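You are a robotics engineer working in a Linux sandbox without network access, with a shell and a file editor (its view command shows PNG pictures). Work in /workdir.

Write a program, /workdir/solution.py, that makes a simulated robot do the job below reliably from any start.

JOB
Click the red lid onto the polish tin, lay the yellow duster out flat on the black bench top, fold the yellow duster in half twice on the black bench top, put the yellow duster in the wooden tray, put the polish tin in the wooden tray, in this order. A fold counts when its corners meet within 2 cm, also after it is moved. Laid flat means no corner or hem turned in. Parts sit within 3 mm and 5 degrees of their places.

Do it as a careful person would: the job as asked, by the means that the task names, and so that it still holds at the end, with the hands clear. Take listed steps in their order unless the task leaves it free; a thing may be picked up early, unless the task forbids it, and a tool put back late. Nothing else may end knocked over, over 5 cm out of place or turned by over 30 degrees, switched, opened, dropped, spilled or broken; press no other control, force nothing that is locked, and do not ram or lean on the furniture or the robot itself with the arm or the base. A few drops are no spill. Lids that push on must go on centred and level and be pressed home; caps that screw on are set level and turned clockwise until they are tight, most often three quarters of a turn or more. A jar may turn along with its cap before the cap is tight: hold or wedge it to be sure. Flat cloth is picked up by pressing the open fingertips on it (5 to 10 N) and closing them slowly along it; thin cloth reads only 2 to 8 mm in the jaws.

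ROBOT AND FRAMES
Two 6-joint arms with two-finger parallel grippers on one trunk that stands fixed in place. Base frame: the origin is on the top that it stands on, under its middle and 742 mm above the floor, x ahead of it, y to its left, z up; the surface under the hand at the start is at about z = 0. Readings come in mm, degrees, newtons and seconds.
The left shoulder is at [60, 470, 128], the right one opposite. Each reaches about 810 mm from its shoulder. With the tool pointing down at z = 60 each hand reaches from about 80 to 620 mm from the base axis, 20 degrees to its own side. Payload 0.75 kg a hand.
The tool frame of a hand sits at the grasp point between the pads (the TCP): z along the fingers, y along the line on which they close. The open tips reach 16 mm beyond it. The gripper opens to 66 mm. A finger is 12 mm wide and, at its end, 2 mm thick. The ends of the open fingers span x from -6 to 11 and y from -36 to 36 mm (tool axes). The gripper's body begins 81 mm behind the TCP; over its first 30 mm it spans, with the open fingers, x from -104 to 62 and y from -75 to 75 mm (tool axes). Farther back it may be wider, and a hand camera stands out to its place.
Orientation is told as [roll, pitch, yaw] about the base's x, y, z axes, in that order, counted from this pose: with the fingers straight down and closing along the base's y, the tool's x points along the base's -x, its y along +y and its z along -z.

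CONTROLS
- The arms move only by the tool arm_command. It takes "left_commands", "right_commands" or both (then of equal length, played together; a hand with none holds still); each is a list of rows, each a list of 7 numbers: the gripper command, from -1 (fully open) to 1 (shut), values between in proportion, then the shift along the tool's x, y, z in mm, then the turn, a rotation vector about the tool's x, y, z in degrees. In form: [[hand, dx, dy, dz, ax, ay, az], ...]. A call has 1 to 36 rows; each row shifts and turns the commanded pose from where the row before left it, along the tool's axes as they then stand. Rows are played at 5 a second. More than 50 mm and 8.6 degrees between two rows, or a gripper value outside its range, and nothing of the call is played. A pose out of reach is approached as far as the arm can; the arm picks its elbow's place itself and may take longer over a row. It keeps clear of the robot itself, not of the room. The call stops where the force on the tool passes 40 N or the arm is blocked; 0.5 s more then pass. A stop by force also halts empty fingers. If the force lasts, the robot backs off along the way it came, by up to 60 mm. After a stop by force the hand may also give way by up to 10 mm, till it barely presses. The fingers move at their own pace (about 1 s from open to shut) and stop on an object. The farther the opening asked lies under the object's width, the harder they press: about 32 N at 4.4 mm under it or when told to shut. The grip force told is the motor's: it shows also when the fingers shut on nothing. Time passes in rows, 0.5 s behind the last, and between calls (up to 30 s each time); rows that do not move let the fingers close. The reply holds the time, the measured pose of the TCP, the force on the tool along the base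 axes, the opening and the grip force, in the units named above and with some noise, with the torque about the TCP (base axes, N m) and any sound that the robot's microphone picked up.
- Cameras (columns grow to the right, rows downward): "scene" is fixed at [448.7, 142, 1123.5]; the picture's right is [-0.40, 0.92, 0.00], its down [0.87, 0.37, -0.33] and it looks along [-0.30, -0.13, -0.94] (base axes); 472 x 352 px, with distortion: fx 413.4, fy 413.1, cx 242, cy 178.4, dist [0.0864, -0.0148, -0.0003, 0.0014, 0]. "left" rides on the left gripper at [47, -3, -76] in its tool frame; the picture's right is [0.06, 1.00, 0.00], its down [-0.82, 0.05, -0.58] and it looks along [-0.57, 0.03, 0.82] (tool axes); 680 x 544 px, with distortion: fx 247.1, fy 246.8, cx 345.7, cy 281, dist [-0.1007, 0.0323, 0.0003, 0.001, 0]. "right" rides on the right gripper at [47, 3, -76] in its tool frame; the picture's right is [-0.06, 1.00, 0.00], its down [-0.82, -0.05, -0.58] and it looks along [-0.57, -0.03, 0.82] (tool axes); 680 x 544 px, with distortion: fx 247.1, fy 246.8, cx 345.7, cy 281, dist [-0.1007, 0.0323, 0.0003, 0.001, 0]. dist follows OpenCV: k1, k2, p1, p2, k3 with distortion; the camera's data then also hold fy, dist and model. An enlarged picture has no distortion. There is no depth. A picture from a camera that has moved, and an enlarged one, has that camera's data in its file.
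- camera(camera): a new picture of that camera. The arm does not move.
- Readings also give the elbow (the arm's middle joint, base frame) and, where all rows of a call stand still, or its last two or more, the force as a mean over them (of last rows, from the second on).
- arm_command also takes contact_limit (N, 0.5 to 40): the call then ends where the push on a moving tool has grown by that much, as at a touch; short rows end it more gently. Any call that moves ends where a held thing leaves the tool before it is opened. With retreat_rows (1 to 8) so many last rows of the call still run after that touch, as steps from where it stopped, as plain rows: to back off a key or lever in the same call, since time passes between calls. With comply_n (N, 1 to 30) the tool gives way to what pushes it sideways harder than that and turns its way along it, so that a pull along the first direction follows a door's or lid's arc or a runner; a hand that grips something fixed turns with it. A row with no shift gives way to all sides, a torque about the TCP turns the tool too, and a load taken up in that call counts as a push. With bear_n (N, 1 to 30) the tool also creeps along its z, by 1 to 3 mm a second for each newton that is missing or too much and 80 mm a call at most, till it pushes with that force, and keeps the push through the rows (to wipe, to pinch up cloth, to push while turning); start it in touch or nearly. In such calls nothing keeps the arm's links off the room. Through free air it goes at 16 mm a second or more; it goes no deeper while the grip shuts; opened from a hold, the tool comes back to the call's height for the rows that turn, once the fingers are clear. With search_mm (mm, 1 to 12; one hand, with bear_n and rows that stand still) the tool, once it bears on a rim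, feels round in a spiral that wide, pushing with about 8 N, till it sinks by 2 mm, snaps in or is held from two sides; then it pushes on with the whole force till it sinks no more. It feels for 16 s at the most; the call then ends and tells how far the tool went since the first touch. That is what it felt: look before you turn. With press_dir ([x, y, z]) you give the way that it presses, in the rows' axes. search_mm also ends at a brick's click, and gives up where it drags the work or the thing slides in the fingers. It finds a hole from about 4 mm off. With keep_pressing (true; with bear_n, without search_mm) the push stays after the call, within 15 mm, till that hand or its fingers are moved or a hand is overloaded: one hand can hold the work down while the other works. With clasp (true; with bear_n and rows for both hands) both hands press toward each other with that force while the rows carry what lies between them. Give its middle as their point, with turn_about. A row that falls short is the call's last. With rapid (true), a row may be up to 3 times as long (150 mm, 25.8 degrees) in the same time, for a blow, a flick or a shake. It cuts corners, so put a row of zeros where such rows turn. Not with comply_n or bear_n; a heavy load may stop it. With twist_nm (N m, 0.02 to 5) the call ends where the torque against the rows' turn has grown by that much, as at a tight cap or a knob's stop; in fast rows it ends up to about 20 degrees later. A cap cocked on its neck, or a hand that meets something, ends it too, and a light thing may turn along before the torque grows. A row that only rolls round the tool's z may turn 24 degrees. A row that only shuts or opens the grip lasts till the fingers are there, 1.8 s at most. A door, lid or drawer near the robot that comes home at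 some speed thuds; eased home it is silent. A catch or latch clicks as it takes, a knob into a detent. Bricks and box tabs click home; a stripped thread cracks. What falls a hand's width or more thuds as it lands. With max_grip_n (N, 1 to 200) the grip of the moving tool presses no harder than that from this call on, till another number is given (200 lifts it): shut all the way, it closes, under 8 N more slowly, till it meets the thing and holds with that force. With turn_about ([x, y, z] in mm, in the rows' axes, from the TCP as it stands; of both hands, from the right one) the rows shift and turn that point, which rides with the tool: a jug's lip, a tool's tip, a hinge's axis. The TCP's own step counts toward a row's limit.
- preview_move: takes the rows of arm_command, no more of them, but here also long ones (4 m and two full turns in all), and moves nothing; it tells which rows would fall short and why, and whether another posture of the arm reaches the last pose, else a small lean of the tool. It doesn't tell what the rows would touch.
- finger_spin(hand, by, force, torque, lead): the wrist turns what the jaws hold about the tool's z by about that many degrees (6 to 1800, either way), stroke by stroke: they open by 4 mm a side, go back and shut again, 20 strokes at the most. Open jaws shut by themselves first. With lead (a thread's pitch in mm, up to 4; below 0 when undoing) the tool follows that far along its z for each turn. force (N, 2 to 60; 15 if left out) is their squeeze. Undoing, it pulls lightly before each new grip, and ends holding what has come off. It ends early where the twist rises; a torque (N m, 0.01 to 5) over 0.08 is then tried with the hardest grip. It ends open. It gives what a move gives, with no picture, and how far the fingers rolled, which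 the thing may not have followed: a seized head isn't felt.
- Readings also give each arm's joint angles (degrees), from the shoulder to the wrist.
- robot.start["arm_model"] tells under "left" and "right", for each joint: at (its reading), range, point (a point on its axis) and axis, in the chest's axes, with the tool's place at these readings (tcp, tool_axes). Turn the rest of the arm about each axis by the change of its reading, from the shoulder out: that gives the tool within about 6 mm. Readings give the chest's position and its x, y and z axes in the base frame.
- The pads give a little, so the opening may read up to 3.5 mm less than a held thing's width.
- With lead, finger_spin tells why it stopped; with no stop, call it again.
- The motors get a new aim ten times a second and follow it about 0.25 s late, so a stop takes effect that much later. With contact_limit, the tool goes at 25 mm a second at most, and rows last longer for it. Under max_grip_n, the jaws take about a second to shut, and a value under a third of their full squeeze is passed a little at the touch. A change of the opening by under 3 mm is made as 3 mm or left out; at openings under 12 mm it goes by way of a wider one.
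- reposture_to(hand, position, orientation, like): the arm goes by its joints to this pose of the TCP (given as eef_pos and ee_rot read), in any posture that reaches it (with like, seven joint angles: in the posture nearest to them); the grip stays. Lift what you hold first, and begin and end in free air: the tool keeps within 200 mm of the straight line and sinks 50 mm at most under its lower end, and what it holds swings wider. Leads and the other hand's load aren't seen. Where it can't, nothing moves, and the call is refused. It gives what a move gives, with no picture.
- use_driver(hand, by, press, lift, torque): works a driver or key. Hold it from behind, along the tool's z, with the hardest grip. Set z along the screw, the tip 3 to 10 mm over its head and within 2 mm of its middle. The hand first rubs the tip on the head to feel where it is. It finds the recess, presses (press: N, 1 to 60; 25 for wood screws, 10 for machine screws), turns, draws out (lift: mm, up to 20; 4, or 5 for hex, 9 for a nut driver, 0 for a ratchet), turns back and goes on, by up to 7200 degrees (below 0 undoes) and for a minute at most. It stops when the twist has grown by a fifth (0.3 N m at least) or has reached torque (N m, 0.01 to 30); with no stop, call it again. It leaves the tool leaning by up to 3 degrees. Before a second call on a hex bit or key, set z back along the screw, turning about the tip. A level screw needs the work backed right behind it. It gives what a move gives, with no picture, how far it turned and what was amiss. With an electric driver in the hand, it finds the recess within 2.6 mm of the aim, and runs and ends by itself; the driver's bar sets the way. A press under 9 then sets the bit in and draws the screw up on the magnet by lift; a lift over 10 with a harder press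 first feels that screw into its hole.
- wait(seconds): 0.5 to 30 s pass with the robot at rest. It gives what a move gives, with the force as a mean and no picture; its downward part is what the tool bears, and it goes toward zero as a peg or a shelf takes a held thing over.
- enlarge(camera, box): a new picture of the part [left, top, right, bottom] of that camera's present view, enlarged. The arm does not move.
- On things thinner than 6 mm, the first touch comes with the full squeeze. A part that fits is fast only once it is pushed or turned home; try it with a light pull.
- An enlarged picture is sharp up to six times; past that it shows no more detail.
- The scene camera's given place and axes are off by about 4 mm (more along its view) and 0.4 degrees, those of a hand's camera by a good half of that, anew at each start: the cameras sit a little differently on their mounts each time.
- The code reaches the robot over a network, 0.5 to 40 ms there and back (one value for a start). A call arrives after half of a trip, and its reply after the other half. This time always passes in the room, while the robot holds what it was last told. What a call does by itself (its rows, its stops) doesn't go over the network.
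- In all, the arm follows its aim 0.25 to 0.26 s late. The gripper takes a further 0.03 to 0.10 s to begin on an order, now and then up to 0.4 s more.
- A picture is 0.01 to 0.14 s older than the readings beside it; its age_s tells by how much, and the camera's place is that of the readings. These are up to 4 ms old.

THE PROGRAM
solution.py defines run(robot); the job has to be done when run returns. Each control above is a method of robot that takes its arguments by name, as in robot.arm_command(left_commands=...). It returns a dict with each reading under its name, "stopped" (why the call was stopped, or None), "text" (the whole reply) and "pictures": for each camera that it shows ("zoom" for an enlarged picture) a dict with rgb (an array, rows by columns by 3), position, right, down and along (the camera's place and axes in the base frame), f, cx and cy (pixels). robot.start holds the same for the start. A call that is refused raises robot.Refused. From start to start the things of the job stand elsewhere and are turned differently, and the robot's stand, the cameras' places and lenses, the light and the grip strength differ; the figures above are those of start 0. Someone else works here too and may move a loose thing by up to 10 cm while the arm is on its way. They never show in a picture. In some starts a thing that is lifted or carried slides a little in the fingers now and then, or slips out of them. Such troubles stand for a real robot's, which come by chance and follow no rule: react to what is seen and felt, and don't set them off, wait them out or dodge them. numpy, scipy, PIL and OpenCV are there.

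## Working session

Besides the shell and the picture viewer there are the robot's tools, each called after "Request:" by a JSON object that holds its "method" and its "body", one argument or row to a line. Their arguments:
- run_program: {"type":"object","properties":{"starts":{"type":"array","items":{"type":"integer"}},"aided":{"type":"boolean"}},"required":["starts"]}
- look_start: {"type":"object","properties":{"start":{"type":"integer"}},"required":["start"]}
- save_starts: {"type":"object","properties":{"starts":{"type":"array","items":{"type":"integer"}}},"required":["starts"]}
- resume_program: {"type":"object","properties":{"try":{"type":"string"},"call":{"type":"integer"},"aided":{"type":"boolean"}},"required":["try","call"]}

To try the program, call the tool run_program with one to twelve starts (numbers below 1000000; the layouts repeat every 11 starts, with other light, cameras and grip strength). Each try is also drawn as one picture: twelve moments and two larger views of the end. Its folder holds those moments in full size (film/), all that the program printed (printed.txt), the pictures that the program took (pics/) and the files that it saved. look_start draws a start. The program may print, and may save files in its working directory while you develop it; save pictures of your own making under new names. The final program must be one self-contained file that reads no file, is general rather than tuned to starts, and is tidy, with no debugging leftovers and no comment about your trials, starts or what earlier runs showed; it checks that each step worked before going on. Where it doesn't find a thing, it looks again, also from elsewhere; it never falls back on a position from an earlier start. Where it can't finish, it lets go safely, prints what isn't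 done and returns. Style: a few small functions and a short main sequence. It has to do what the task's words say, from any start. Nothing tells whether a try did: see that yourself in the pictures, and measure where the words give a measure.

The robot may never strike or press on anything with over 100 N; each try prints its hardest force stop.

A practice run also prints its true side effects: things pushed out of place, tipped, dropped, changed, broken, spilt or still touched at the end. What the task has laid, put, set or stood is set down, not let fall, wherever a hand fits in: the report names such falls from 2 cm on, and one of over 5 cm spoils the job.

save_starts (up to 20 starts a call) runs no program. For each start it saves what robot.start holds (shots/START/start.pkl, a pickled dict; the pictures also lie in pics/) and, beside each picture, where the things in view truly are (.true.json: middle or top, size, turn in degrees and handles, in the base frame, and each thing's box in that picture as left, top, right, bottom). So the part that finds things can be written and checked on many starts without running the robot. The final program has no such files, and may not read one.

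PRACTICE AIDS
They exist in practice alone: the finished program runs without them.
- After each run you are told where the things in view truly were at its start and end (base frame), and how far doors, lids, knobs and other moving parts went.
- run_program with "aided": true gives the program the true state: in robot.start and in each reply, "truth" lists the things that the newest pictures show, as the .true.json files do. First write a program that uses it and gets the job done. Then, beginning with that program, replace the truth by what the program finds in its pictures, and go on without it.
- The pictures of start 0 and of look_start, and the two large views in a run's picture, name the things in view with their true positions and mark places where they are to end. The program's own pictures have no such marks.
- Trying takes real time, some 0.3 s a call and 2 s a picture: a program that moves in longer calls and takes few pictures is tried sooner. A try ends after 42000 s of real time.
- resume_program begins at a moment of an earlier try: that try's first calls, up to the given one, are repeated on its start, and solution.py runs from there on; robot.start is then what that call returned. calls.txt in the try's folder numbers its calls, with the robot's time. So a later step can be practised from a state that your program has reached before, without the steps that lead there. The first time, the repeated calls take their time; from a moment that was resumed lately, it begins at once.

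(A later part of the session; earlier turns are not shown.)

```bash
cd /workdir && cat src/a_geometry.py src/b_calib.py src/c_rig.py
```

```text
"""Close the polish tin, lay the duster out, fold it twice and put both in the tray.

Lengths are in mm, angles in degrees and places in the base frame, with the bench top at z = 0.
A pose is a pair (point, rotation matrix) of a hand's tool.
"""
from collections import namedtuple
from itertools import permutations

import cv2
import numpy as np
from scipy.ndimage import gaussian_filter1d, maximum_filter1d
from scipy.optimize import least_squares
from scipy.spatial.transform import Rotation

HANDS = ("left", "right")
SHOULDER = {"left": np.array([60.0, 470, 128]), "right": np.array([60.0, -470, 128])}
UPPER_ARM, FOREARM, TOOL = np.array([60.0, 0, 300]), np.array([0.0, 0, 300]), 200.0
JOINT_LOW, JOINT_HIGH = (-165, -95, 36, -165, -95, -160), (165, 66, 168, 165, 118, 160)
X, Y, Z = np.eye(3)
FINGERS_DOWN = np.diag([-1.0, 1, -1])
FLANGE = np.array([[0.0, 0, 1], [0, 1, 0], [-1, 0, 0]])
TIP = 16.0  # the fingertips reach this far beyond the tool point
WIDEST = 66.0
BODY = np.array([(x, y, z) for x in (-104, -62, -20, 20, 62) for y in (-75, -38, 0, 38, 75) for z in (-81, -130)], float)


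class Trouble(Exception):
    """A step cannot be finished."""


# ---------------------------------------------------------------- geometry

def vec(*values):
    return np.array(values, float)


def norm(v):
    return np.linalg.norm(v, axis=-1)


def unit(v):
    return v / norm(v)[..., None]


def at(point, z):
    """The point's place on the bench, at height z."""
    return vec(point[0], point[1], z)


def turn(rotation_vector):
    return cv2.Rodrigues(np.radians(np.asarray(rotation_vector, float)))[0]


def turn_between(a, b):
    """Rotation vector from orientation a to b, in the axes of a."""
    return Rotation.from_matrix(a.T @ b).as_rotvec(degrees=True)


def bearing(v):
    return np.degrees(np.arctan2(v[1], v[0]))


def heading(angle):
    return turn(angle * Z) @ X


def wrap(angle):
    return (angle + 180) % 360 - 180


def aim(yaw, tilt=0.0, toward=None):
    """Fingers down with the camera looking along `yaw`, then leaned to point `toward` a bearing."""
    toward = yaw if toward is None else toward
    return turn(-tilt * heading(toward + 90)) @ turn(yaw * Z) @ FINGERS_DOWN


def outward(hand, point):
    return bearing(at(point, 0) - SHOULDER[hand])


def other(hand):
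    return "left" if hand == "right" else "right"


def forward(hand, q):
    """Tool pose for the six joint angles."""
    waist = turn(q[0] * Z)
    fore = waist @ turn((q[1] + q[2]) * Y)
    wrist = SHOULDER[hand] + waist @ turn(q[1] * Y) @ UPPER_ARM + fore @ FOREARM
    rot = fore @ turn(-90 * Y) @ turn(q[3] * X) @ turn(q[4] * Y) @ turn(q[5] * X) @ FLANGE
    return wrist + TOOL * rot[:, 2], rot


def inverse(hand, point, rot, roll=0.0):
    """Joint angles for a tool pose, in the wrist posture whose forearm roll is nearest to `roll`."""
    wrist = point - TOOL * rot[:, 2] - SHOULDER[hand]
    reach, upper, lower = norm(wrist[:2]), norm(UPPER_ARM), norm(FOREARM)
    spread = (upper ** 2 + wrist @ wrist - lower ** 2) / (2 * upper * norm(wrist))
    lean = np.arctan2(reach, wrist[2]) - np.arccos(np.clip(spread, -1, 1))
    fore = np.degrees(np.arctan2(reach - upper * np.sin(lean), wrist[2] - upper * np.cos(lean)))
    shoulder = np.degrees(lean - np.arctan2(UPPER_ARM[0], UPPER_ARM[2]))
    w = (turn(bearing(wrist) * Z) @ turn((fore - 90) * Y)).T @ rot @ FLANGE.T
    a, c = np.degrees(np.arctan2(w[1, 0], -w[2, 0])), np.degrees(np.arctan2(w[0, 1], w[0, 2]))
    b = np.degrees(np.arccos(np.clip(w[0, 0], -1, 1)))
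    if abs(wrap(a - roll)) > 90:
        a, b, c = wrap(a + 180), -b, wrap(c + 180)
    return vec(bearing(wrist), shoulder, fore - shoulder, a, b, c)


def reachable(hand, point, rot):
    q = inverse(hand, point, rot)
    return bool(np.all(q > JOINT_LOW) and np.all(q < JOINT_HIGH))


def fingertips(pose):
    return pose[0] + TIP * pose[1][:, 2]


def tipped(tip, rot):
    return tip - TIP * rot[:, 2], rot


def touching(spot, rot):
    """The pose in which the lowest part of the fingertips is at a spot."""
    lean = at(rot[:, 2], 0)
    return tipped(spot + 18 * lean + 12 * norm(lean) * Z, rot)


def backed(pose, way):
    return pose[0] - way * pose[1][:, 2], pose[1]


def raised(pose, way):
    return pose[0] + way * Z, pose[1]


def has_room(point, rot, fence=None):
    """Whether the gripper's body is clear of the leaning trunk, and in front of a plane (point, normal) if one is given."""
    body = point + BODY @ rot.T
    clear = norm(body[:, :2] + np.outer(0.24 * (body[:, 2] - 50), X[:2])).min() > 42
    return clear and (fence is None or ((body - fence[0]) @ fence[1]).min() > 5)


def reaching(hand, spot, yaw, towards=(), leans=range(0, 80, 4), fence=None, tilt=np.zeros(3)):
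    """The pose that touches a spot, leaned toward one of the bearings no more than the arm needs; None if there is none."""
    for lean in leans:
        for toward in (towards or [outward(hand, spot)])[:None if lean else 1]:
            pose = touching(spot, turn(tilt) @ aim(yaw, lean, toward))
            if has_room(*pose, fence) and reachable(hand, *pose):
                return pose
    return None


# ---------------------------------------------------------------- pictures

def lens(picture):
    matrix = np.array([[picture["f"], 0, picture["cx"]], [0, picture.get("fy", picture["f"]), picture["cy"]], [0, 0, 1]])
    return matrix, np.asarray(picture.get("dist", np.zeros(5)), float)


def camera_axes(picture):
    return np.column_stack([picture["right"], picture["down"], picture["along"]])


def placed(picture, position, axes):
    return {**picture, "position": position, "right": axes[:, 0], "down": axes[:, 1], "along": axes[:, 2]}


def project(picture, points):
    """Pixels of points; those beside or behind the camera fall far outside the picture."""
    local = (np.reshape(points, (-1, 3)) - picture["position"]) @ camera_axes(picture)
    matrix, (k1, k2, p1, p2, k3) = lens(picture)
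    ahead = local[:, 2] > 0.4 * norm(local)
    x, y = (local[:, :2] / np.where(ahead, local[:, 2], 1)[:, None]).T
    r2 = x * x + y * y
    k = 1 + r2 * (k1 + r2 * (k2 + r2 * k3))
    bent = np.column_stack([x * k + 2 * p1 * x * y + p2 * (r2 + 2 * x * x), y * k + p1 * (r2 + 2 * y * y) + 2 * p2 * x * y])
    return np.where(ahead[:, None], bent * matrix.diagonal()[:2] + matrix[:2, 2], -1e4)


def rays(picture, pixels):
    pixels = np.reshape(pixels, (-1, 1, 2)).astype(float)
    flat = cv2.undistortPointsIter(pixels, *lens(picture), None, None, (3, 40, 1e-6))[:, 0]
    return unit(np.column_stack([flat, np.ones(len(flat))]) @ camera_axes(picture).T)


def on_level(picture, pixels, z=0.0):
    """Where the pixels' rays meet the level plane at height z."""
    ways = rays(picture, pixels)
    return picture["position"] + ways * ((z - picture["position"][2]) / np.minimum(ways[:, 2:], -1e-3))


class Map:
    """A square grid on the bench, into which pictures are drawn as seen from straight above."""

    def __init__(self, middle, half, step):
        self.origin, self.step = np.asarray(middle[:2]) - half, step
        self.size = int(2 * half / step)
        self.places = self.place(np.stack(np.meshgrid(range(self.size), range(self.size)), -1))

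    def place(self, cells, z=0.0):
        flat = self.origin + np.asarray(cells, float) * self.step
        return np.concatenate([flat, np.full_like(flat[..., :1], z)], -1)

    def cell(self, points):
        return (np.asarray(points)[..., :2] - self.origin) / self.step

    def draw(self, picture, *layers, z=0.0):
        pixels = project(picture, self.places + z * Z).reshape(self.size, self.size, 2).astype(np.float32)
        return [cv2.remap(layer, pixels, None, cv2.INTER_LINEAR) for layer in layers]


def blur(image, sigma):
    return cv2.GaussianBlur(np.asarray(image, np.float32), (0, 0), sigma)


def disc(radius):
    return cv2.getStructuringElement(cv2.MORPH_ELLIPSE, (2 * int(radius) + 1,) * 2)


def patches(mask, least=1):
    """The connected parts of a mask with at least so many pixels, the largest first."""
    count, labels, stats, _ = cv2.connectedComponentsWithStats(mask.astype(np.uint8))
    return [labels == i for i in sorted(range(1, count), key=lambda i: -stats[i, 4]) if stats[i, 4] >= least]


def outline(mask):
    contours = cv2.findContours(mask.astype(np.uint8), cv2.RETR_EXTERNAL, cv2.CHAIN_APPROX_NONE)[0]
    return max(contours, key=len)[:, 0].astype(float)


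def past_fingers(picture):
    """Mask of the pixels that the open fingers leave free; all of them for the scene camera."""
    height, width = picture["rgb"].shape[:2]
    if picture["camera"] == "scene":
        return np.ones((height, width), np.uint8)
    rim = [(-1.8, -1.6), (1.8, -1.6), (1.8, -0.12), (1.1, -0.1), (0.3, -0.31), (0.24, -0.08), (0.55, 0.82), (0.68, 1.3),
           (-0.68, 1.3), (-0.57, 0.82), (-0.24, -0.08), (-0.29, -0.31), (-1.15, -0.14), (-1.8, -0.15)]
    matrix = lens(picture)[0]
    return cv2.fillPoly(np.zeros((height, width), np.uint8), [np.int32(rim * matrix.diagonal()[:2] + matrix[:2, 2])], 1)


# ---------------------------------------------------------------- calibration

class Calibration:
    """What lies between the readings and the truth: joint zeros, sag, arm bases and camera mounts."""

    ARM = vec(1.5, 1, 1.5, 4, 3, 2, 0.5, 0.5, 0.5, 10, 10, 10, 0.5, 0.5, 1.5, 1.5, 1.5, 0.2, 0.2, 0.2)
    SCENE = vec(4, 4, 6, 0.4, 0.4, 0.4)
    COUNT = 2 * len(ARM) + len(SCENE)

    def __init__(self, values=None):
        self.values = np.zeros(self.COUNT) if values is None else values
        left, right, scene = np.split(self.values * np.r_[self.ARM, self.ARM, self.SCENE], [len(self.ARM), 2 * len(self.ARM)])
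        self.arm = {hand: np.split(errors, [6, 9, 12, 14]) for hand, errors in zip(HANDS, (left, right))}
        self.mount = {"scene": scene, **{hand: self.arm[hand][4] for hand in HANDS}}

    def joint_error(self, hand, q):
        zeros, sag = self.arm[hand][:2]
        upper, fore, tool = np.sin(np.radians([q[1] + 11, q[1] + q[2], q[1] + q[2] + q[4]]))
        return zeros + vec(0, sag[0] * (upper + fore), sag[1] * fore, 0, sag[2] * tool, 0)

    def true_pose(self, hand, q):
        """Where the tool is when its joints read q."""
        point, rot = forward(hand, q + self.joint_error(hand, q))
        shift, lean = self.arm[hand][2], turn([*self.arm[hand][3], 0])
        return SHOULDER[hand] + shift + lean @ (point - SHOULDER[hand]), lean @ rot

    def joints_for(self, hand, point, rot, roll=0.0):
        """What the joints must read for the tool to be at this pose."""
        shift, lean = self.arm[hand][2], turn([*self.arm[hand][3], 0])
        q = inverse(hand, SHOULDER[hand] + lean.T @ (point - shift - SHOULDER[hand]), lean.T @ rot, roll)
        return q - self.joint_error(hand, q)

    def correct(self, picture):
        """The picture with its camera's true place and axes."""
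        camera, (position, axes) = picture["camera"], picture["mount"]
        position, axes = position + self.mount[camera][:3], turn(self.mount[camera][3:]) @ axes
        if camera == "scene":
            return placed(picture, position, axes)
        point, rot = self.true_pose(camera, picture["joints"])
        return placed(picture, point + rot @ position, rot @ axes)


def bench_grain(picture, grid):
    """The bench top's faint scratches and smudges on the grid, and the mask of where they show."""
    rgb = blur(picture["rgb"], 0.7)
    top = rgb.max(2)
    plain = (top - rgb.min(2) < 0.4 * top + 4) & (top > 12) & (top < 170)
    shade, seen = grid.draw(picture, np.log(rgb.mean(2) + 5), plain * np.float32(past_fingers(picture)))
    sharp = norm(grid.places - picture["position"]) ** 2 < 3.5 * picture["position"][2] * picture["f"]
    smooth = cv2.morphologyEx(shade, cv2.MORPH_GRADIENT, disc(2)) < 0.3
    parts = patches(cv2.erode(np.uint8((seen > 0.99) & sharp & smooth), disc(2)), 1500)
    mask = np.float32(sum(parts, np.zeros(shade.shape)))

    def mean(image, sigma):
        return blur(image * mask, sigma) / (blur(mask, sigma) + 1e-6)

    grain = (mean(shade, 0.9) - mean(shade, 5)) * mask
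    return np.clip(grain / np.sqrt(mean(grain ** 2, 10) + 0.004 ** 2), -3, 3), mask


def match_grain(first, second, search, half=16):
    """Rows (x1, y1, x2, y2) of grid cells that show the same spot in two views."""
    (grain, mask), (target, target_mask) = first, second
    size = (2 * half + 1,) * 2
    shared = (cv2.blur(mask, size) > 0.85) & (cv2.blur(target_mask, size) > 0.5)
    energy = np.pad(cv2.boxFilter(target ** 2, -1, size, normalize=False), search + half) + 100
    grain, target, pairs = np.pad(grain, search + half), np.pad(target, search + half), []
    for y, x in np.argwhere(shared[::16, ::16]) * 16 + search + half:
        patch = grain[y - half:y + half + 1, x - half:x + half + 1]
        window = target[y - half - search:y + half + search + 1, x - half - search:x + half + search + 1]
        score = cv2.matchTemplate(window, patch, cv2.TM_CCORR)
        score /= np.sqrt((patch ** 2).sum() * energy[y - search:y + search + 1, x - search:x + search + 1] + 1e-6)
        v, u = np.unravel_index(score.argmax(), score.shape)
        if score[v, u] > 0.4 and 0 < min(u, v) and max(u, v) < 2 * search:
            fine = [(a - c) / (2 * (a - 2 * b + c)) for a, b, c in (score[v, u - 1:u + 2], score[v - 1:v + 2, u])]
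            pairs.append(vec(x, y, x + u - search + fine[0], y + v - search + fine[1]) - search - half)
    if len(pairs) >= 6:
        pairs = np.array(pairs)
        warp, good = cv2.estimateAffine2D(pairs[:, :2].copy(), pairs[:, 2:].copy(), ransacReprojThreshold=2.5)
        if warp is not None and good.sum() >= 6 and np.abs(warp[:, :2] - np.eye(2)).max() < 0.3:
            return pairs[good[:, 0] > 0]
    return np.zeros((0, 4))


def shared_spots(pictures, grid, search):
    """For each spot of the bench that two pictures share: both their numbers and rays (camera axes)."""
    grains = [bench_grain(picture, grid) for picture in pictures]
    numbers, ways = [np.zeros((0, 2), int)], [np.zeros((0, 2, 3))]
    for i, j in zip(*np.triu_indices(len(pictures), 1)):
        pairs = match_grain(grains[i], grains[j], search)
        pairs = pairs[::1 + len(pairs) // 40]
        numbers.append(np.tile((i, j), (len(pairs), 1)))
        ways.append(np.stack([(grid.place(cells) - pictures[k]["position"]) @ camera_axes(pictures[k])
                              for k, cells in ((i, pairs[:, :2]), (j, pairs[:, 2:]))], 1))
    return np.concatenate(numbers), np.concatenate(ways)


def fit_calibration(pictures, middle):
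    """The calibration under which all pictures agree on the bench, and how many spots each camera shares."""
    calibration, grid = Calibration(), Map(middle, 330, 1.5)
    heights = vec(*(picture["position"][2] for picture in pictures))
    postures = [(picture["camera"], picture["joints"]) for picture in pictures if picture["camera"] in HANDS]
    read = np.array([forward(*posture)[0] for posture in postures])

    def gaps(trial):
        views = [trial.correct(picture) for picture in pictures]
        origin = np.array([view["position"] for view in views])[numbers]
        way = np.einsum("nkij,nkj->nki", np.array([camera_axes(view) for view in views])[numbers], ways)
        spot = origin[..., :2] - way[..., :2] * origin[..., 2:] / way[..., 2:]
        return (spot[:, 0] - spot[:, 1]) * (heights[numbers] / origin[..., 2]).mean(1, keepdims=True)

    def misfit(values, scale):
        trial = Calibration(values)
        gap = gaps(trial)
        drift = np.array([trial.true_pose(*posture)[0] for posture in postures]) - read
        return np.r_[(0.5 * gap / np.sqrt(1 + norm(gap)[:, None] / scale)).ravel(), drift.ravel() / 10, values]

    for search in (44, 24, 8):
        numbers, ways = shared_spots([calibration.correct(picture) for picture in pictures], grid, search)
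        calibration = Calibration(least_squares(misfit, calibration.values, args=(search / 16,), max_nfev=12).x)
    agreeing = [pictures[k]["camera"] for k in numbers[norm(gaps(calibration)) < 2].ravel()]
    return calibration, {camera: agreeing.count(camera) for camera in (*HANDS, "scene")}


# ---------------------------------------------------------------- the robot

def row(a, b, opening):
    """The row of an arm command that leads from pose a to pose b."""
    return [round(float(v), 4) for v in (1 - 2 * opening / WIDEST, *a[1].T @ (b[0] - a[0]), *turn_between(a[1], b[1]))]


class Rig:
    """The two arms and three cameras, moved and read in true coordinates."""

    PLAY = vec(0.33, 0.46, 0.42, 0.15, 0.12, 0.25)  # how far friction keeps each joint behind its command

    def __init__(self, robot):
        self.robot, self.reading, self.calibration = robot, dict(robot.start), Calibration()
        self.command, self.heard = {hand: self.joints(hand) for hand in HANDS}, ""
        self.opening = {hand: WIDEST if self.width(hand) > 60 else 0.0 for hand in HANDS}
        self.scene = self.tagged("scene", robot.start["pictures"].get("scene") or robot.camera(camera="scene")["pictures"]["scene"])

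    def read_pose(self, hand):
        rot = Rotation.from_euler("xyz", self.reading[hand + "_ee_rot"], degrees=True).as_matrix() @ FINGERS_DOWN
        return vec(*self.reading[hand + "_eef_pos"]), rot

    def joints(self, hand):
        roll = self.reading[hand + "_joint angles"][4] * (-1 if hand == "left" else 1)
        return inverse(hand, *self.read_pose(hand), roll)

    def pose(self, hand):
        return self.calibration.true_pose(hand, self.joints(hand))

    def width(self, hand):
        return self.reading[hand + "_gripper_width"]

    def tagged(self, camera, picture):
        point, rot = (np.zeros(3), np.eye(3)) if camera == "scene" else self.read_pose(camera)
        mount = rot.T @ (picture["position"] - point), rot.T @ camera_axes(picture)
        joints = None if camera == "scene" else self.joints(camera)
        return self.calibration.correct({**picture, "camera": camera, "mount": mount, "joints": joints})

    def look(self, camera):
        reply = self.robot.camera(camera=camera)
        self.reading.update(reply)
        picture = self.tagged(camera, reply["pictures"][camera])
        if camera == "scene":
            self.scene = picture
        return picture

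    def look_at(self, middle, half):
        """The scene camera's enlarged picture of a square of the bench."""
        scene = self.calibration.correct(self.scene)
        pixels = project(scene, [middle + half * heading(angle) for angle in range(0, 360, 45)])
        size = vec(*scene["rgb"].shape[1::-1])
        low = np.clip(pixels.min(0), 0, size - 24)
        box = [int(v) for v in (*low, *np.clip(pixels.max(0), low + 24, size))]
        return self.tagged("scene", self.robot.enlarge(camera="scene", box=box)["pictures"]["zoom"])

    def play(self, tracks, rest=0, **options):
        """Send each hand along its track of (joint angles, opening), one entry a row. True if nothing stopped it."""
        rows, ends = {}, {}
        for hand, track in tracks.items():
            before, rows[hand] = self.joints(hand), []
            lag, pose = self.command[hand] - before, forward(hand, self.command[hand])
            for q, opening in track:
                lag, before = np.clip(lag + 5 * wrap(q - before), -self.PLAY, self.PLAY), q
                last, pose = pose, forward(hand, q + lag)
                rows[hand].append(row(last, pose, opening))
            rows[hand] += [row(pose, pose, track[-1][1])] * rest
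            ends[hand], self.opening[hand] = before + lag, track[-1][1]
        finished = self.send(rows, **options)
        for hand in tracks:
            lag = np.clip(wrap(ends[hand] - self.joints(hand)), -self.PLAY, self.PLAY)
            self.command[hand] = self.joints(hand) + lag * finished
        return finished

    def send(self, rows, **options):
        steps = np.concatenate(list(rows.values()))
        if norm(steps[:, 1:4]).max() > 49.5 or norm(steps[:, 4:]).max() > 8.5:
            options["rapid"] = True
        for first in range(0, len(next(iter(rows.values()))), 36):
            self.reading.update(self.robot.arm_command(**{hand + "_commands": r[first:first + 36] for hand, r in rows.items()}, **options))
            self.heard += " ".join(line for line in self.reading["text"].splitlines() if line.startswith("heard"))
            if self.reading["stopped"]:
                return False
        return True

    def move(self, paths, pace=45.0, ease=False, rest=0, **options):
        """Move hands together in straight lines through their poses, at `pace` mm a row. A third entry sets the opening."""
        now = {hand: (*self.pose(hand), self.opening[hand]) for hand in paths}
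        tracks = {hand: [(self.joints(hand), None)] for hand in paths}
        for goals in zip(*paths.values()):
            goals = {hand: (*goal, now[hand][2])[:3] for hand, goal in zip(paths, goals)}
            twist = {hand: turn_between(now[hand][1], goals[hand][1]) for hand in paths}
            length = max(max(norm(goals[hand][0] - now[hand][0]) / pace, norm(twist[hand]) / max(pace / 4, 6)) for hand in paths)
            shares = np.linspace(0, 1, int(np.ceil(length * (1.3 if ease else 1) + 1e-6)) + 1)[1:]
            for share in shares - np.sin(2 * np.pi * shares) / 10 if ease else shares:
                for hand, (point, rot, _) in now.items():
                    pose = point + share * (goals[hand][0] - point), rot @ turn(share * twist[hand])
                    tracks[hand].append((self.calibration.joints_for(hand, *pose, tracks[hand][-1][0][3]), goals[hand][2]))
            now = goals
        return self.play({hand: track[1:] for hand, track in tracks.items()}, rest, **options)

    def swing(self, goals, pace=70.0, rest=0):
        """Move hands together to their poses by turning each joint evenly, for long ways through free air."""
        starts = {hand: self.joints(hand) for hand in goals}
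        ends = {hand: self.calibration.joints_for(hand, *goal[:2]) for hand, goal in goals.items()}
        length = 1.0
        for hand in goals:
            poses = [forward(hand, q) for q in np.linspace(starts[hand], ends[hand], 9)]
            for (a, rot_a), (b, rot_b) in zip(poses, poses[1:]):
                length = max(length, 8 * norm(b - a) / pace, 32 * norm(turn_between(rot_a, rot_b)) / pace)
        shares = np.linspace(0, 1, int(np.ceil(length)) + 2)[1:]
        shares -= np.sin(2 * np.pi * shares) / 16
        return self.play({hand: [(starts[hand] + share * (ends[hand] - starts[hand]), (*goal, self.opening[hand])[2]) for share in shares]
                          for hand, goal in goals.items()}, rest)

    def settle(self, goals, within=2.0, tries=3):
        """Correct the hands' poses till they are within so many mm of their goals. True if they are."""
        for left in range(tries, -1, -1):
            off = {hand: [goal] for hand, goal in goals.items() if norm(self.pose(hand)[0] - goal[0]) > within}
            if not off or not left:
                return not off
            self.move(off)

    def nudge(self, paths, **options):
        """Move hands by the steps between their poses, one a row: for hands that press on something and lag their command."""
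        rows = {}
        for hand, path in paths.items():
            read = [forward(hand, self.calibration.joints_for(hand, *pose[:2], self.joints(hand)[3])) for pose in path]
            openings = [(*pose, self.opening[hand])[2] for pose in path[1:]]
            rows[hand], self.opening[hand] = [row(*step) for step in zip(read, read[1:], openings)], openings[-1]
        self.send(rows, **options)
        self.command.update({hand: self.joints(hand) for hand in paths})

    def grip(self, hands, opening, rows=1, **options):
        """Set the fingers' opening and stand still for so many rows."""
        self.opening.update({hand: opening for hand in hands})
        self.send({hand: [[1 - 2 * opening / WIDEST] + [0] * 6] * rows for hand in hands}, **options)

    def lift(self, hands, way=24):
        """Take hands that have been pressing straight up."""
        self.nudge({hand: [raised(self.pose(hand), z) for z in np.linspace(0, way, 4)] for hand in hands})
```

```bash
cd /workdir && cat src/d_setup.py src/e_find.py src/f_tin.py
```

```text
# ---------------------------------------------------------------- getting ready

def side(hand):
    return 1 if hand == "left" else -1


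def parked(hand):
    return vec(280, 490 * side(hand), 220), aim(0), WIDEST


def rise(rig, height=130.0):
    """Bring hands that are low straight up."""
    low = {hand: [(at(point, height), rot)] for hand in HANDS for point, rot in [rig.pose(hand)] if point[2] < height - 30}
    for hand, [(point, rot)] in low.items():
        if not reachable(hand, point, rot):
            low[hand] = [(point - 50 * heading(outward(hand, point)), rot)]
    if low:
        rig.move(low)


def park(rig, rest=0):
    rise(rig)
    away = {hand: parked(hand) for hand in HANDS if norm(rig.pose(hand)[0] - parked(hand)[0]) > 20 or rig.opening[hand] < WIDEST}
    if away:
        rig.swing(away, rest=rest)


def tour(rig):
    """Pictures of the free part of the bench, from many postures and with all cameras."""
    s = side(rig.near)
    stops = {rig.near: [(300, 320, 230, 0, 0, 0), (260, 220, 150, -70, 0, 0), (290, 80, 150, -60, 0, 0), (260, 60, 280, 0, 25, 0),
                        (210, 130, 160, 0, 45, 0), (230, 170, 170, 30, 35, 70), (240, 200, 150, 70, 0, 0), (280, 260, 200, 20, -20, 20)],
             rig.far: [(270, -60, 250, 0, 10, 0), (260, 0, 150, -60, 0, 0), (250, 20, 170, -20, 35, -50), (250, 130, 150, 0, 40, 0),
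                       (250, 60, 280, 20, 35, 0), (250, 20, 150, 60, 10, 0), (290, -20, 190, 30, 30, 50)]}
    pictures = [rig.look_at(vec(x, y * s, 0), 130) for x, y in ((250, 30), (250, 250), (120, 150))]
    for hand in stops:
        for x, y, z, yaw, tilt, toward in stops[hand]:
            point = vec(x, y * s, z)
            rig.swing({hand: (point, aim(outward(hand, point) - s * yaw, tilt, outward(hand, point) - s * toward))}, rest=2)
            pictures.append(rig.look(hand))
        rig.swing({hand: parked(hand)})
    return pictures


def calibrate(rig):
    pictures = []
    for _ in range(2):
        pictures += tour(rig)
        rig.calibration, shared = fit_calibration(pictures, vec(220, 130 * side(rig.near)))
        if min(shared.values()) > 100:
            return
    raise Trouble("the cameras do not agree on where the bench is")


def get_ready(rig):
    """The duster is worked on beside the tray: the hand on that side is the near one, the hand on the tray's side the far one."""
    park(rig, rest=2)
    tray, _ = search(rig, find_tray, "tray")
    rig.near, rig.far = HANDS if tray[1] < 0 else HANDS[::-1]
    park(rig)
    calibrate(rig)


# ---------------------------------------------------------------- finding things

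def coloured(picture, hues, saturations, darkest):
    """Mask of a colour, ending where the colour has faded by half."""
    hue, saturation, value = cv2.split(cv2.cvtColor(blur(picture["rgb"], 0.8) / 255, cv2.COLOR_RGB2HSV))
    mask = (hues[0] < wrap(hue)) & (wrap(hue) < hues[1]) & (saturations[0] < saturation) & (saturation <= saturations[1]) & (value > darkest)
    strength = saturation * value * mask
    inner = cv2.erode(np.uint8(mask), disc(2)) > 0
    return inner | (strength > 0.5 * cv2.dilate(strength, disc(2)))


RED, WAX, YELLOW, WOOD = ((-18, 10), (0.3, 1), 0.1), ((20, 56), (0.33, 1), 0.16), ((26, 60), (0.56, 1), 0.16), ((22, 52), (0.2, 0.62), 0.42)
Round = namedtuple("Round", "name colour radius low top")  # the coloured part, a disc from height `low` to `top`
LID, TIN = Round("red lid", RED, 28.3, 1, 12.5), Round("polish tin", WAX, 23.3, 34, 35)
CLOSED_TIN = Round("closed tin", RED, 28.3, 27, 38.5)
LOOSE_LID = Round("lid on the tin", RED, 28.3, 33, 44)
HELD_LID_RADIUS = 27.9
TRAY = vec(320, 240)


def fit_round(picture, pixels, thing):
    """Middle and radius of the upright disc with this outline, and the share of the outline that fits it."""
    upper, lower = (on_level(picture, pixels, z)[:, :2] for z in (thing.top, thing.low))
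    grain = norm(at(upper.mean(0), thing.top) - picture["position"]) / picture["f"]

    def misfit(circle):
        share = np.clip(((circle[:2] - upper) * (lower - upper)).sum(1) / (norm(lower - upper) ** 2 + 1e-9), 0, 1)
        return norm(upper + share[:, None] * (lower - upper) - circle[:2]) - circle[2] + grain / 2

    fit = least_squares(misfit, [*upper.mean(0), thing.radius], loss="cauchy", f_scale=grain)
    return at(fit.x, thing.top), fit.x[2], np.mean(np.abs(fit.fun) < 0.5 + grain)


def find_round(picture, thing, slack=0.18, least=0.7):
    """The middle of the thing's top and its radius, if the picture shows it whole."""
    found = []
    for patch in patches(cv2.morphologyEx(np.uint8(coloured(picture, *thing.colour)), cv2.MORPH_OPEN, disc(1)), 50):
        pixels = outline(patch)
        spread = np.ptp(on_level(picture, pixels, thing.top), axis=0)[:2] / (2 * thing.radius)
        if 0.6 < spread.min() and spread.max() < 1.6:
            middle, radius, share = fit_round(picture, pixels, thing)
            around = project(picture, [middle + 2 * thing.radius * heading(angle) for angle in range(0, 360, 15)])
            bright = cv2.remap(picture["rgb"].max(2), np.float32(around)[None], None, cv2.INTER_NEAREST)
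            distinct = thing.colour is RED or np.median(bright) < 140
            if abs(radius / thing.radius - 1) < slack and share > least and distinct and -230 < middle[0] < 560:
                found.append((share, middle, radius))
    return max(found, key=lambda entry: entry[0])[1:] if found else None


def find_tray(picture):
    """The middle of the tray and the bearing of its length."""
    grid = Map((200, 0), 600, 4)
    light = coloured(picture, *WOOD) + 0.7 * coloured(picture, *YELLOW)
    wood, dark = grid.draw(picture, np.float32(light.clip(0, 1)), np.float32(picture["rgb"].max(2) < 110), z=20)
    offsets = np.abs(np.stack([Map((0, 0), 242, 4).places @ turn(angle * Z) for angle in range(0, 180, 2)])[..., :2]) - TRAY / 2
    best = 0.55, None
    for angle, beyond in zip(range(0, 180, 2), offsets.max(-1)):
        inside, around = np.float32(beyond < 0), np.float32((beyond > 6) & (beyond < 30))
        score = cv2.filter2D(wood, -1, inside / inside.sum()) * np.sqrt(np.abs(cv2.filter2D(dark, -1, around / around.sum())))
        if score.max() > best[0]:
            best = score.max(), (grid.place(np.unravel_index(score.argmax(), score.shape)[::-1]) + vec(2, 2, 0), angle)
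    return best[1]


def yellow(picture):
    """Mask of the duster's colour, without the duller and redder shade of wood."""
    mask = coloured(picture, *YELLOW)
    hue, saturation, _ = cv2.split(cv2.cvtColor(blur(picture["rgb"], 0.8) / 255, cv2.COLOR_RGB2HSV))
    return mask & (hue * saturation > 0.67 * np.percentile(np.append((hue * saturation)[mask], 0), 70))


def find_duster(picture, z=3.0):
    """The outline of the duster, as points on the level z."""
    for patch in patches(cv2.morphologyEx(np.uint8(yellow(picture)), cv2.MORPH_OPEN, disc(1)), 100)[:3]:
        points = on_level(picture, outline(patch), z)
        if 3500 < area(points) < 130000 and -260 < points[:, 0].mean() < 580:
            return points
    return None


def area(points):
    return cv2.contourArea(np.float32(points[:, :2]))


def depth(points, spot):
    """How far a spot lies inside an outline."""
    return cv2.pointPolygonTest(np.float32(points[:, :2]), (float(spot[0]), float(spot[1])), True)


def search(rig, finder, what):
    """What the finder makes of the first picture that shows it: from the scene camera, then from the hands, moved about."""
    for x, y, yaw in ((None,) * 3, (250, 170, 0), (130, 560, 0), (330, 330, 90), (120, 200, -90)):
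        if x is not None:
            rise(rig)
            points = {hand: vec(x, y * side(hand), 260) for hand in HANDS}
            rig.swing({hand: (point, aim(outward(hand, point) + yaw * side(hand))) for hand, point in points.items()}, rest=3)
        for camera in ("scene", *HANDS):
            found = finder(rig.look(camera))
            if found is not None:
                return found
    raise Trouble(f"the {what} is nowhere to be seen")


# ---------------------------------------------------------------- the tin

def facing(hand, point):
    return aim(outward(hand, point))


def sight(rig, hand, thing, place=None):
    """Hover over a round thing till the hand's camera has it right below. The middle of its top."""
    for _ in range(6):
        if place is None:
            park(rig)
            place = search(rig, lambda picture: find_round(picture, thing), thing.name)[0]
        hover = at(place, thing.top + 60), facing(hand, place), WIDEST
        if norm(rig.pose(hand)[0] - hover[0]) > 90 or norm((rig.pose(hand)[0] - place)[:2]) > 20:
            rise(rig)
            rig.swing({hand: (at(place, 130), *hover[1:])})
        rig.move({hand: [hover]}, pace=25, ease=True, rest=2)
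        found = find_round(rig.look(hand), thing, 0.1, 0.6)
        if found and norm(found[0] - place) < 15:
            return found[0]
        place = found and found[0]
    raise Trouble(f"the {thing.name} cannot be made out from above")


def holds_round(rig, hand):
    return 50 < rig.width(hand) < 61


def take(rig, hand, thing, height, place=None):
    """Close the fingers round a thing, their tips at this height. The middle of its top."""
    for _ in range(4):
        place = sight(rig, hand, thing, place)
        above, down = [tipped(at(place, z), facing(hand, place)) for z in (thing.top + 8, height)]
        rig.move({hand: [above]}, pace=20, ease=True)
        rig.settle({hand: above}, 1.5, 5)
        rig.move({hand: [down]}, pace=8)
        if rig.settle({hand: down}, 2.5, 2):
            rig.grip([hand], 0)
            if holds_round(rig, hand):
                return place
            rig.grip([hand], WIDEST)
    raise Trouble(f"the {thing.name} cannot be grasped")


def carry(rig, hand, goal):
    """Lift what the hand holds to the height of a pose, and take it over there. True if it is still held."""
    point, rot = rig.pose(hand)
    rig.move({hand: [(at(point, goal[0][2]), rot)]}, pace=15)
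    if holds_round(rig, hand):
        rig.move({hand: [goal]}, pace=30, rest=2)
    return holds_round(rig, hand)


def set_down(rig, hand, spot, height):
    """Carry what the hand holds with the fingertips at `height`, lower them to a spot and let go."""
    if carry(rig, hand, tipped(at(spot, height), aim(0))):
        rig.move({hand: [tipped(spot, aim(0))]}, pace=8, ease=True)
        rig.grip([hand], WIDEST)


def lid_in_hand(rig, hand, picture, held):
    """The middle of the held lid's top in the tool's axes, starting from a guess."""
    point, rot = rig.pose(hand)
    top = (point + rot @ held)[2]
    found = find_round(picture, LID._replace(low=top - 11.5, top=top), least=0.5)
    if found is None:
        return held
    return rot.T @ (picture["position"] + (found[0] - picture["position"]) * HELD_LID_RADIUS / found[1] - point)


def seat_lid(rig, hand, tin, held):
    """Lower the held lid onto the tin. True if it went over the neck rather than landing on the rim."""
    rot = facing(hand, tin)
    high, over, entering, down = [(at(tin, top) - rot @ held, rot) for top in (64, 53, 46.5, 41.5)]
    rig.move({hand: [high, over]}, pace=18)
    rig.settle({hand: over}, 0.9, 8)
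    rig.move({hand: [entering]}, pace=3)
    rig.move({hand: [down]}, pace=3)
    return holds_round(rig, hand) and rig.pose(hand)[0][2] < down[0][2] + 2.1


def lay_lid_aside(rig, hand, tin):
    """Put the held lid on the bench beside the tin."""
    set_down(rig, hand, at(tin + 110 * unit(at(vec(260, 300 * side(hand), 0) - tin, 0)), 2), 55)


def put_lid_on(rig, hand, miss):
    """Take the lid and set it on the tin; where that fails, try again so far off the middle. True if it sits there."""
    tin = sight(rig, hand, TIN)
    lid = take(rig, hand, LID, 3.0)
    point, rot = rig.pose(hand)
    held = rot.T @ (lid - point) * vec(1, 0, 1)
    offsets = [0 * miss, miss, -miss]
    for _ in range(6):
        if not offsets or not carry(rig, hand, tipped(at(tin + 56 * heading(outward(hand, tin)), 62), facing(hand, tin))):
            break
        picture = rig.look(hand)
        found = find_round(picture, TIN)
        expected, tin = tin, (found or search(rig, lambda view: find_round(view, TIN), TIN.name))[0]
        if found and norm(tin - expected) < 8 and seat_lid(rig, hand, tin + offsets.pop(0), lid_in_hand(rig, hand, picture, held)):
            rig.grip([hand], WIDEST)
            return True
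    if holds_round(rig, hand):
        lay_lid_aside(rig, hand, tin)
    return False


def clicked(rig):
    return "snap" in rig.heard or "click" in rig.heard


def press_lid(rig, hand):
    """Press on the middle of the lid with the shut fingers, unless it sits askew. True if it clicked."""
    lid = sight(rig, hand, CLOSED_TIN, at(rig.pose(hand)[0], CLOSED_TIN.top))
    over = *tipped(lid + 6 * Z, facing(hand, lid)), 0.0
    rig.move({hand: [(*raised(over, 15), 0.0)]}, pace=10, rest=2)
    rig.settle({hand: over}, 2)
    for force in (5, 14, 22, 30):
        rig.grip([hand], 0, 5, bear_n=force)
        if clicked(rig) or fingertips(rig.pose(hand))[2] > lid[2] + 5.5:
            break
    rig.lift([hand], 60)
    return clicked(rig)


def close_tin(rig):
    hand, rig.heard = rig.near, ""
    for attempt in range(6):
        if put_lid_on(rig, hand, 1.6 * heading(67 * attempt)):
            if press_lid(rig, hand) or press_lid(rig, hand):
                return
            lay_lid_aside(rig, hand, take(rig, hand, LOOSE_LID, 35.0, at(rig.pose(hand)[0], LOOSE_LID.top)))
    raise Trouble("the lid has not clicked")


def find_tin(rig):
    park(rig)
    return search(rig, lambda picture: find_round(picture, CLOSED_TIN), CLOSED_TIN.name)[0]


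def move_tin(rig, hand, place, goal, lift):
    """Stand the closed tin at a goal, lifting it by so much on the way."""
    take(rig, hand, CLOSED_TIN, 16.0, place)
    set_down(rig, hand, goal + 15 * Z, 16 + lift)


def clear_bench(rig):
    """Stand the tin out of the duster's way."""
    for _ in range(5):
        tin = find_tin(rig)
        if tin[1] * side(rig.near) > 490:
            return
        move_tin(rig, rig.near, tin, vec(280, 540 * side(rig.near), 0), 12)
    raise Trouble("the tin is still in the duster's way")
```

```bash
cd /workdir && cat src/g_shape.py src/h_handle.py
```

```text
# ---------------------------------------------------------------- the duster's shape

SIDE = 314.0  # the duster's side
Edge = namedtuple("Edge", "worth a b length")  # a stretch of the outline, counter-clockwise from a to b
Corner = namedtuple("Corner", "place out tip short sharp")  # where it belongs, its way out, the outline's tip there and its state


def evened(points):
    """An outline made counter-clockwise and smooth, with a point every 2 mm."""
    points = gaussian_filter1d(points[::1 if cv2.contourArea(np.float32(points[:, :2]), True) > 0 else -1], 1.0, axis=0, mode="wrap")
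    way = np.r_[0, np.cumsum(norm(np.diff(points, axis=0)))]
    return np.column_stack([np.interp(np.arange(0, way[-1], 2), way, column) for column in (points * vec(1, 1, 0)).T])


def survey(rig, z=3.0):
    """With the hands out of the way, the duster's outline."""
    park(rig, rest=2)
    rough = search(rig, lambda picture: find_duster(picture, z), "duster")
    middle, radius = cv2.minEnclosingCircle(np.float32(rough[:, :2]))
    points = find_duster(rig.look_at(at(middle, 0), radius + 35), z)
    return evened(rough if points is None or area(points) < 0.6 * area(rough) else points)


def undisturbed(rig):
    """Whether the scene camera shows no duster where its last picture showed bare bench."""
    before = rig.scene
    bare = cv2.erode(np.uint8((before["rgb"].max(2) < 140) & ~coloured(before, *YELLOW)), disc(2)) > 0
    return (coloured(rig.look("scene"), *YELLOW) & bare).sum() < 150


def cover(points):
    """The share of the whole duster's area that an outline holds."""
    return area(points) / SIDE ** 2


def bends(points, reach):
    """How far the outline turns at each point, seen over so many mm to either side."""
    before, after = points - np.roll(points, reach // 2, 0), np.roll(points, -reach // 2, 0) - points
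    return wrap(bearing(after.T) - bearing(before.T))


def kinks(points):
    """The numbers of the points at which the outline turns, and how much each looks like a corner of the duster."""
    bend = bends(points, 16)
    found = np.flatnonzero((np.abs(bend) == maximum_filter1d(np.abs(bend), 13, mode="wrap")) & (np.abs(bend) > 22))
    legs = np.minimum(*(norm(points[np.roll(found, step)] - points[found]) for step in (1, -1)))
    square = np.interp(bends(points, 40)[found], (52, 78, 95, 135), (0, 1, 1, 0))
    return found, square * np.interp(bend[found], (40, 68), (0, 1)) * np.interp(legs, (30, 80), (0.6, 1))


def edge_along(stretch, likeness):
    """A stretch of the outline, worth the more the longer and straighter it is and the more its ends look like corners."""
    a, b = stretch[0], stretch[-1]
    length = norm(b - a)
    wave = np.abs((stretch - a) @ np.cross(unit(b - a), Z)).max()
    if length > SIDE + 14:
        a, b = (a, a + (b - a) * 280 / length) if likeness[0] > likeness[1] else (b + (a - b) * 280 / length, b)
        likeness, length = [0.5 * max(likeness), 0], 280
    whole = min(likeness) > 0.4 and length > SIDE - 30
    worth = length / SIDE * (0.2 + sum(likeness)) * (0.15 + np.exp(-(wave / (8 + 0.04 * length)) ** 2))
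    return Edge(worth, a, b, min(length + 10, SIDE - 3) if whole else length)


def edges(points):
    """The stretches between kinks of the outline that two hands can take."""
    found, likeness = kinks(points)
    stretches = {(i, j): np.roll(points, -found[i], 0)[:(found[j] - found[i]) % len(points) + 1] for i, j in permutations(range(len(found)), 2)}
    return [edge_along(stretch, likeness[list(ends)]) for ends, stretch in stretches.items()
            if norm(stretch[-1] - stretch[0]) > max(135, 1.5 * len(stretch))]


def frame(points):
    """The corners of the smallest rectangle round an outline."""
    return np.column_stack([cv2.boxPoints(cv2.minAreaRect(np.float32(points[:, :2]))), np.zeros(4)])


def corners(points):
    """The four points of a roughly rectangular outline that reach farthest into the corners of its frame."""
    box = frame(points)
    ways = unit(box - np.roll(box, 1, 0)) + unit(box - np.roll(box, -1, 0))
    return points[(points @ ways.T).argmax(0)]


def by_hand(rig, quad):
    """The corners of a rectangle in pairs, by the hand on whose side they lie."""
    return dict(zip((rig.far, rig.near), np.split(quad[np.argsort(quad[:, 1] * side(rig.near))], 2)))


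def sides(quad):
    return norm(quad - np.roll(quad, 1, 0))


def squared(points):
    """The points at which the straightened sides of a roughly rectangular outline meet."""
    quad, lines = corners(points), []
    for a, b in zip(quad, np.roll(quad, 1, 0)):
        along, aside = (points - a) @ (b - a) / norm(b - a) ** 2, (points - a) @ np.cross(unit(b - a), Z)
        dx, dy, x, y = cv2.fitLine(np.float32(points[(abs(along - 0.5) < 0.36) & (abs(aside) < 50), :2]), cv2.DIST_HUBER, 0, 0.01, 0.01)[:, 0]
        lines.append(np.cross(vec(x, y, 1), vec(x + dx, y + dy, 1)))
    meetings = np.cross(lines, np.roll(lines, 1, 0))
    return meetings / meetings[:, 2:] - Z


def whole_square(points):
    """The corners of the whole duster, laid over a nearly flat outline. The tip of one that is turned in is not sharp."""
    quad, bend, found = squared(points), bends(points, 20), []
    angle = np.degrees(np.angle((((quad - quad.mean(0)) @ [1, 1j, 0]) ** 4).sum())) / 4
    for out in map(heading, angle + np.arange(0, 360, 90)):
        place = quad.mean(0) + SIDE / np.sqrt(2) * out
        k = (points @ out - 100 * (np.abs((points - place) @ np.cross(out, Z)) > 16)).argmax()
        found.append(Corner(place, out, points[k], (place - points[k]) @ out, bend[k] > 56))
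    return found


def flaw(corner):
    return max(corner.short, 0) + 10 * (not corner.sharp)


def flawed_sides(points):
    """The sides of a nearly flat duster, worth the more the more their corners need opening."""
    square = whole_square(points)
    return [Edge(1 + (flaw(a) + flaw(b)) / 15, a.place, b.place, SIDE - 3) for a, b in zip(square, square[1:] + square[:1])]


def is_flat(points, slack=0):
    """Whether the outline is the whole square, with no corner or hem missing."""
    return cover(points) > 0.965 and sides(squared(points)).min() > SIDE - 14 and max(map(flaw, whole_square(points))) < 15 + slack


def is_folded(points, length, width):
    """Whether the outline fills a rectangle no larger than well met corners make it."""
    short, long = np.sort(sides(frame(points))[:2])
    return short < width + 12 and long < length + 13 and area(points) > 0.9 * length * width


# ---------------------------------------------------------------- handling the duster

FRONT = 394.0  # no fingertip presses farther ahead than this
BACK, LANE = 76.0, 26.0  # the duster is laid out ahead of x = BACK, from LANE beside the trunk's middle outward
FOOT = 192.0, 342.0  # no fingertip slides behind this x and beyond this y, where the arms stand
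OVERHANG, ROCK = 80.0, 3.0  # how far held corners are let down beyond the bench's front; how far a pressing hand is rolled
Pinch = namedtuple("Pinch", "opening force slant", defaults=[0])
# An edge or crease, known by its middle and the way it faces, is lifted, turned by `twist` and laid down along that way.
# So much cloth is `hanging` from it; that first meets the bench at `touch` and is drawn on by `drag`; the hands `tilt` back.
Drape = namedtuple("Drape", "middle facing twist touch hanging drag tilt", defaults=[0])


def pinch_spot(points, target, closing, opening, margin):
    """The spot nearest to a target at which both open fingertips are on the cloth; None if there is none near."""
    grid = Map(target, 90, 1)
    cloth = cv2.fillPoly(np.zeros((grid.size,) * 2, np.uint8), [np.int32(grid.cell(points).round())], 1)
    room = cv2.distanceTransform(cloth * (grid.places[..., 0] < FRONT + margin), cv2.DIST_L2, 3)
    free = np.ones(room.shape, bool)
    for offset in [a * heading(closing) + b * heading(closing + 90) for a in (-opening / 2 - 2, opening / 2 + 2) for b in (-6, 6)]:
        free &= cv2.warpAffine(room, np.column_stack([np.eye(2), -offset[:2]]), room.shape) > margin
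    spots = grid.places[free]
    return spots[norm(spots - target).argmin()] if len(spots) and norm(spots - target).min() < 55 else None


def holds_cloth(rig, hand):
    return rig.width(hand) > 0.4


def hover(rig, poses, opening, within=2.5):
    """Bring the opened fingers to just above their poses."""
    above = {hand: backed(pose, 90) for hand, pose in poses.items()}
    rig.swing({hand: (point - 25 * heading(outward(hand, point)) * (not reachable(hand, point, rot)), rot, opening) for hand, (point, rot) in above.items()})
    rig.move({hand: [backed(pose, 40), raised(pose, 12)] for hand, pose in poses.items()}, pace=20, ease=True)
    rig.settle({hand: raised(pose, 11) for hand, pose in poses.items()}, within)


def pressing(rig, hands, force, slant=0):
    """The options of a call in which hands that lean alike press downward."""
    down = turn(slant * Y) @ -np.mean([rig.read_pose(hand)[1][2] for hand in hands], 0)
    return {"bear_n": force, "press_dir": down.tolist()}


def rock(rig, angles, press):
    """Roll pressing hands about the middle of their fingertips, so that one tip bears more. The heights of those middles."""
    paths = {}
    for hand, angle in angles.items():
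        pose = rig.pose(hand)
        paths[hand] = [pose] + [tipped(fingertips(pose), turn(angle * unit(np.cross(pose[1][:, 1], Z))) @ pose[1])] * 2
    rig.nudge(paths, keep_pressing=True, **press)
    return vec(*(fingertips(rig.pose(hand))[2] for hand in angles))


def press_and_shut(rig, draws, pinch):
    """Press the open fingers down, rock them to feel at which roll both tips bear alike, and shut them as the hands are drawn aside."""
    press = pressing(rig, draws, pinch.force, pinch.slant)
    rig.grip(draws, pinch.opening, 5, keep_pressing=True, **press)
    one, another = (rock(rig, dict.fromkeys(draws, angle), press) for angle in (ROCK, -2 * ROCK))
    rock(rig, dict(zip(draws, ROCK - np.clip(np.degrees((one - another) / (pinch.opening + 2)), -ROCK, ROCK))), press)
    steps = ((0, 1), (0.25, 1), (0.45, 0.8), (0.65, 0.6), (0.85, 0.4), (1, 0), (1, 0))
    rig.nudge({hand: [(point + way * draw, rot, width * pinch.opening) for way, width in steps]
               for hand, draw in draws.items() for point, rot in [rig.pose(hand)]}, **press)
    if pinch.force > 15:
        rig.grip(draws, 0, 6, **{**press, "bear_n": 4})


def pinch_up(rig, poses, pinch, middle=None):
    """From just above, pinch the cloth and lift it a little. True if every hand holds.

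    So as not to drag the cloth, a fingertip that is nearer to its middle is kept still: the hand moves inward as the fingers shut.
    """
    rig.move({hand: [raised(pose, 3)] for hand, pose in poses.items()}, pace=8)
    middle = np.mean([point for point, _ in poses.values()], 0) if middle is None else middle
    draws = {hand: np.clip((middle - point) @ rot[:, 1] / (0.7 * norm(middle - point) + 1), -1, 1) * rot[:, 1] * pinch.opening / 2
             for hand, (point, rot) in poses.items()}
    alike = np.ptp([rot[2] for _, rot in poses.values()], axis=0).max() < 0.3
    for group in [draws] if alike else [{hand: draw} for hand, draw in draws.items()]:
        press_and_shut(rig, group, pinch)
    rig.lift(poses)
    return all(holds_cloth(rig, hand) for hand in poses)


def let_go(rig, hands, opening=50):
    rig.grip(hands, opening)
    rig.move({hand: [backed(rig.pose(hand), 70)] for hand in hands}, pace=25)


def follow(rig, paths, pace, rest=0):
    """Move through the poses; where the cloth leaves a hand on the way, go on to the last of them."""
    if not rig.move(paths, pace, rest=rest):
        rig.move({hand: path[-1:] for hand, path in paths.items()}, pace, rest=rest)


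def trail(rig, hand, start, end):
    """Hang the held duster from one place, draw it down along the bench to another and let go."""
    point, rot = rig.pose(hand)
    up = [at(point, 130), *np.linspace(at(point, 200), start, 5)[1:]]
    tips = [*up, *np.linspace(start, at(end, 18), 9)[1:]]
    roll = wrap(bearing(-rot[:, 0]) - outward(hand, point))
    poses = [reaching(hand, tip, outward(hand, tip) + roll * 0.6 ** k) for k, tip in enumerate(tips)]
    if rig.move({hand: [pose for pose in poses[:len(up)] if pose]}, pace=40, rest=5) and holds_cloth(rig, hand):
        rig.move({hand: [pose for pose in poses[len(up):] if pose]}, pace=30)
    let_go(rig, [hand])


def stations(drape):
    """On the way up and down: the edge's middle, its twist, how steeply the cloth hangs from it and the hands' share of the tilt."""
    way, length = turn(drape.twist * Z) @ drape.facing, drape.hanging
    top, end = drape.touch - 15 * way, length + drape.drag
    up = [(at(drape.middle + share * (top - drape.middle), height * (length + 24)), share * drape.twist, slope, 0)
          for share, height, slope in ((0, 0.25, 0), (0.1, 0.6, 60), (0.3, 0.9, 90), (0.55, 1, 90), (0.8, 1, 90), (1, 1, 90))]
    down = [(at(drape.touch + ahead * way, z), drape.twist, slope, tilt)
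            for ahead, z, slope, tilt in ((22, length - 12, 90, 0.2), (22 + 0.35 * length, 0.8 * length, 75, 0.4),
                                          (0.72 * end, 0.44 * length, 50, 0.8), (end - 22, 30, 20, 1), (end, 13, 0, 1))]
    return up, down


def plan_hand(hand, drape, spot, closing, yaw, opening, stretch, lean=0):
    """The poses in which a hand pinches, rises, lays down and leaves; None if it cannot."""
    line = np.cross(drape.facing, Z)
    line *= np.sign(line @ (spot - drape.middle))
    gather = 0.375 * opening * np.abs(np.array([line, drape.facing]) @ heading(closing))
    aside, behind = (spot - drape.middle) @ line - gather[0] + stretch, gather[1] - (spot - drape.middle) @ drape.facing
    up, down = stations(drape)
    away = [(down[-1][0] + turn(drape.twist * Z) @ (ahead * gather[1] / (0.375 * opening) * drape.facing) + z * Z, drape.twist, 0, tilt)
            for ahead, z, tilt in ((11, 0, 0.6), (23, 0, 0.2), (30, 18, 0), (30, 75, 0))]
    poses = [reaching(hand, spot, yaw, (yaw, yaw + 180), range(lean, 48, 2), (drape.middle + gather[0] * line, line))]
    for middle, twist, slope, tilt in up + down + away:
        if poses[-1] is None:
            break
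        out, way = (turn(twist * Z) @ v for v in (line, drape.facing))
        tip = middle + aside * out - behind * (np.cos(np.radians(slope)) * way + np.sin(np.radians(slope)) * Z)
        towards = [bearing(-out), *(outward(hand, tip) + vec(0, -35, 35)), bearing(-tip)]
        poses.append(first(reaching(hand, tip, yaw + twist + slack, towards, range(lean, 64, 4), (middle, out), tilt * drape.tilt * np.cross(Z, way))
                           for slack in (0, -20, 20)))
    if poses[-1] is None or np.abs(np.diff([inverse(hand, *pose) for pose in poses], axis=0)).max() > 90:
        return None
    return poses[0], poses[1:1 + len(up)], poses[1 + len(up):-4], [(*pose, width) for pose, width in zip(poses[-4:], (30, 60, 60, 60))]


def yaws_for(hand, spot, closing):
    """Both ways of closing the fingers along a bearing, the easier first."""
    return sorted((closing + 90, closing - 90), key=lambda yaw: abs(wrap(yaw - outward(hand, spot))))


def first(options):
    return next((option for option in options if option is not None), None)


def lay_down(rig, plan):
    """Lift the pinched cloth, let it hang, lay it down and leave it."""
    follow(rig, {hand: poses[1] for hand, poses in plan.items()}, 35, rest=3)
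    follow(rig, {hand: poses[2] for hand, poses in plan.items()}, 24)
    rig.move({hand: poses[3] for hand, poses in plan.items()}, pace=16)
```

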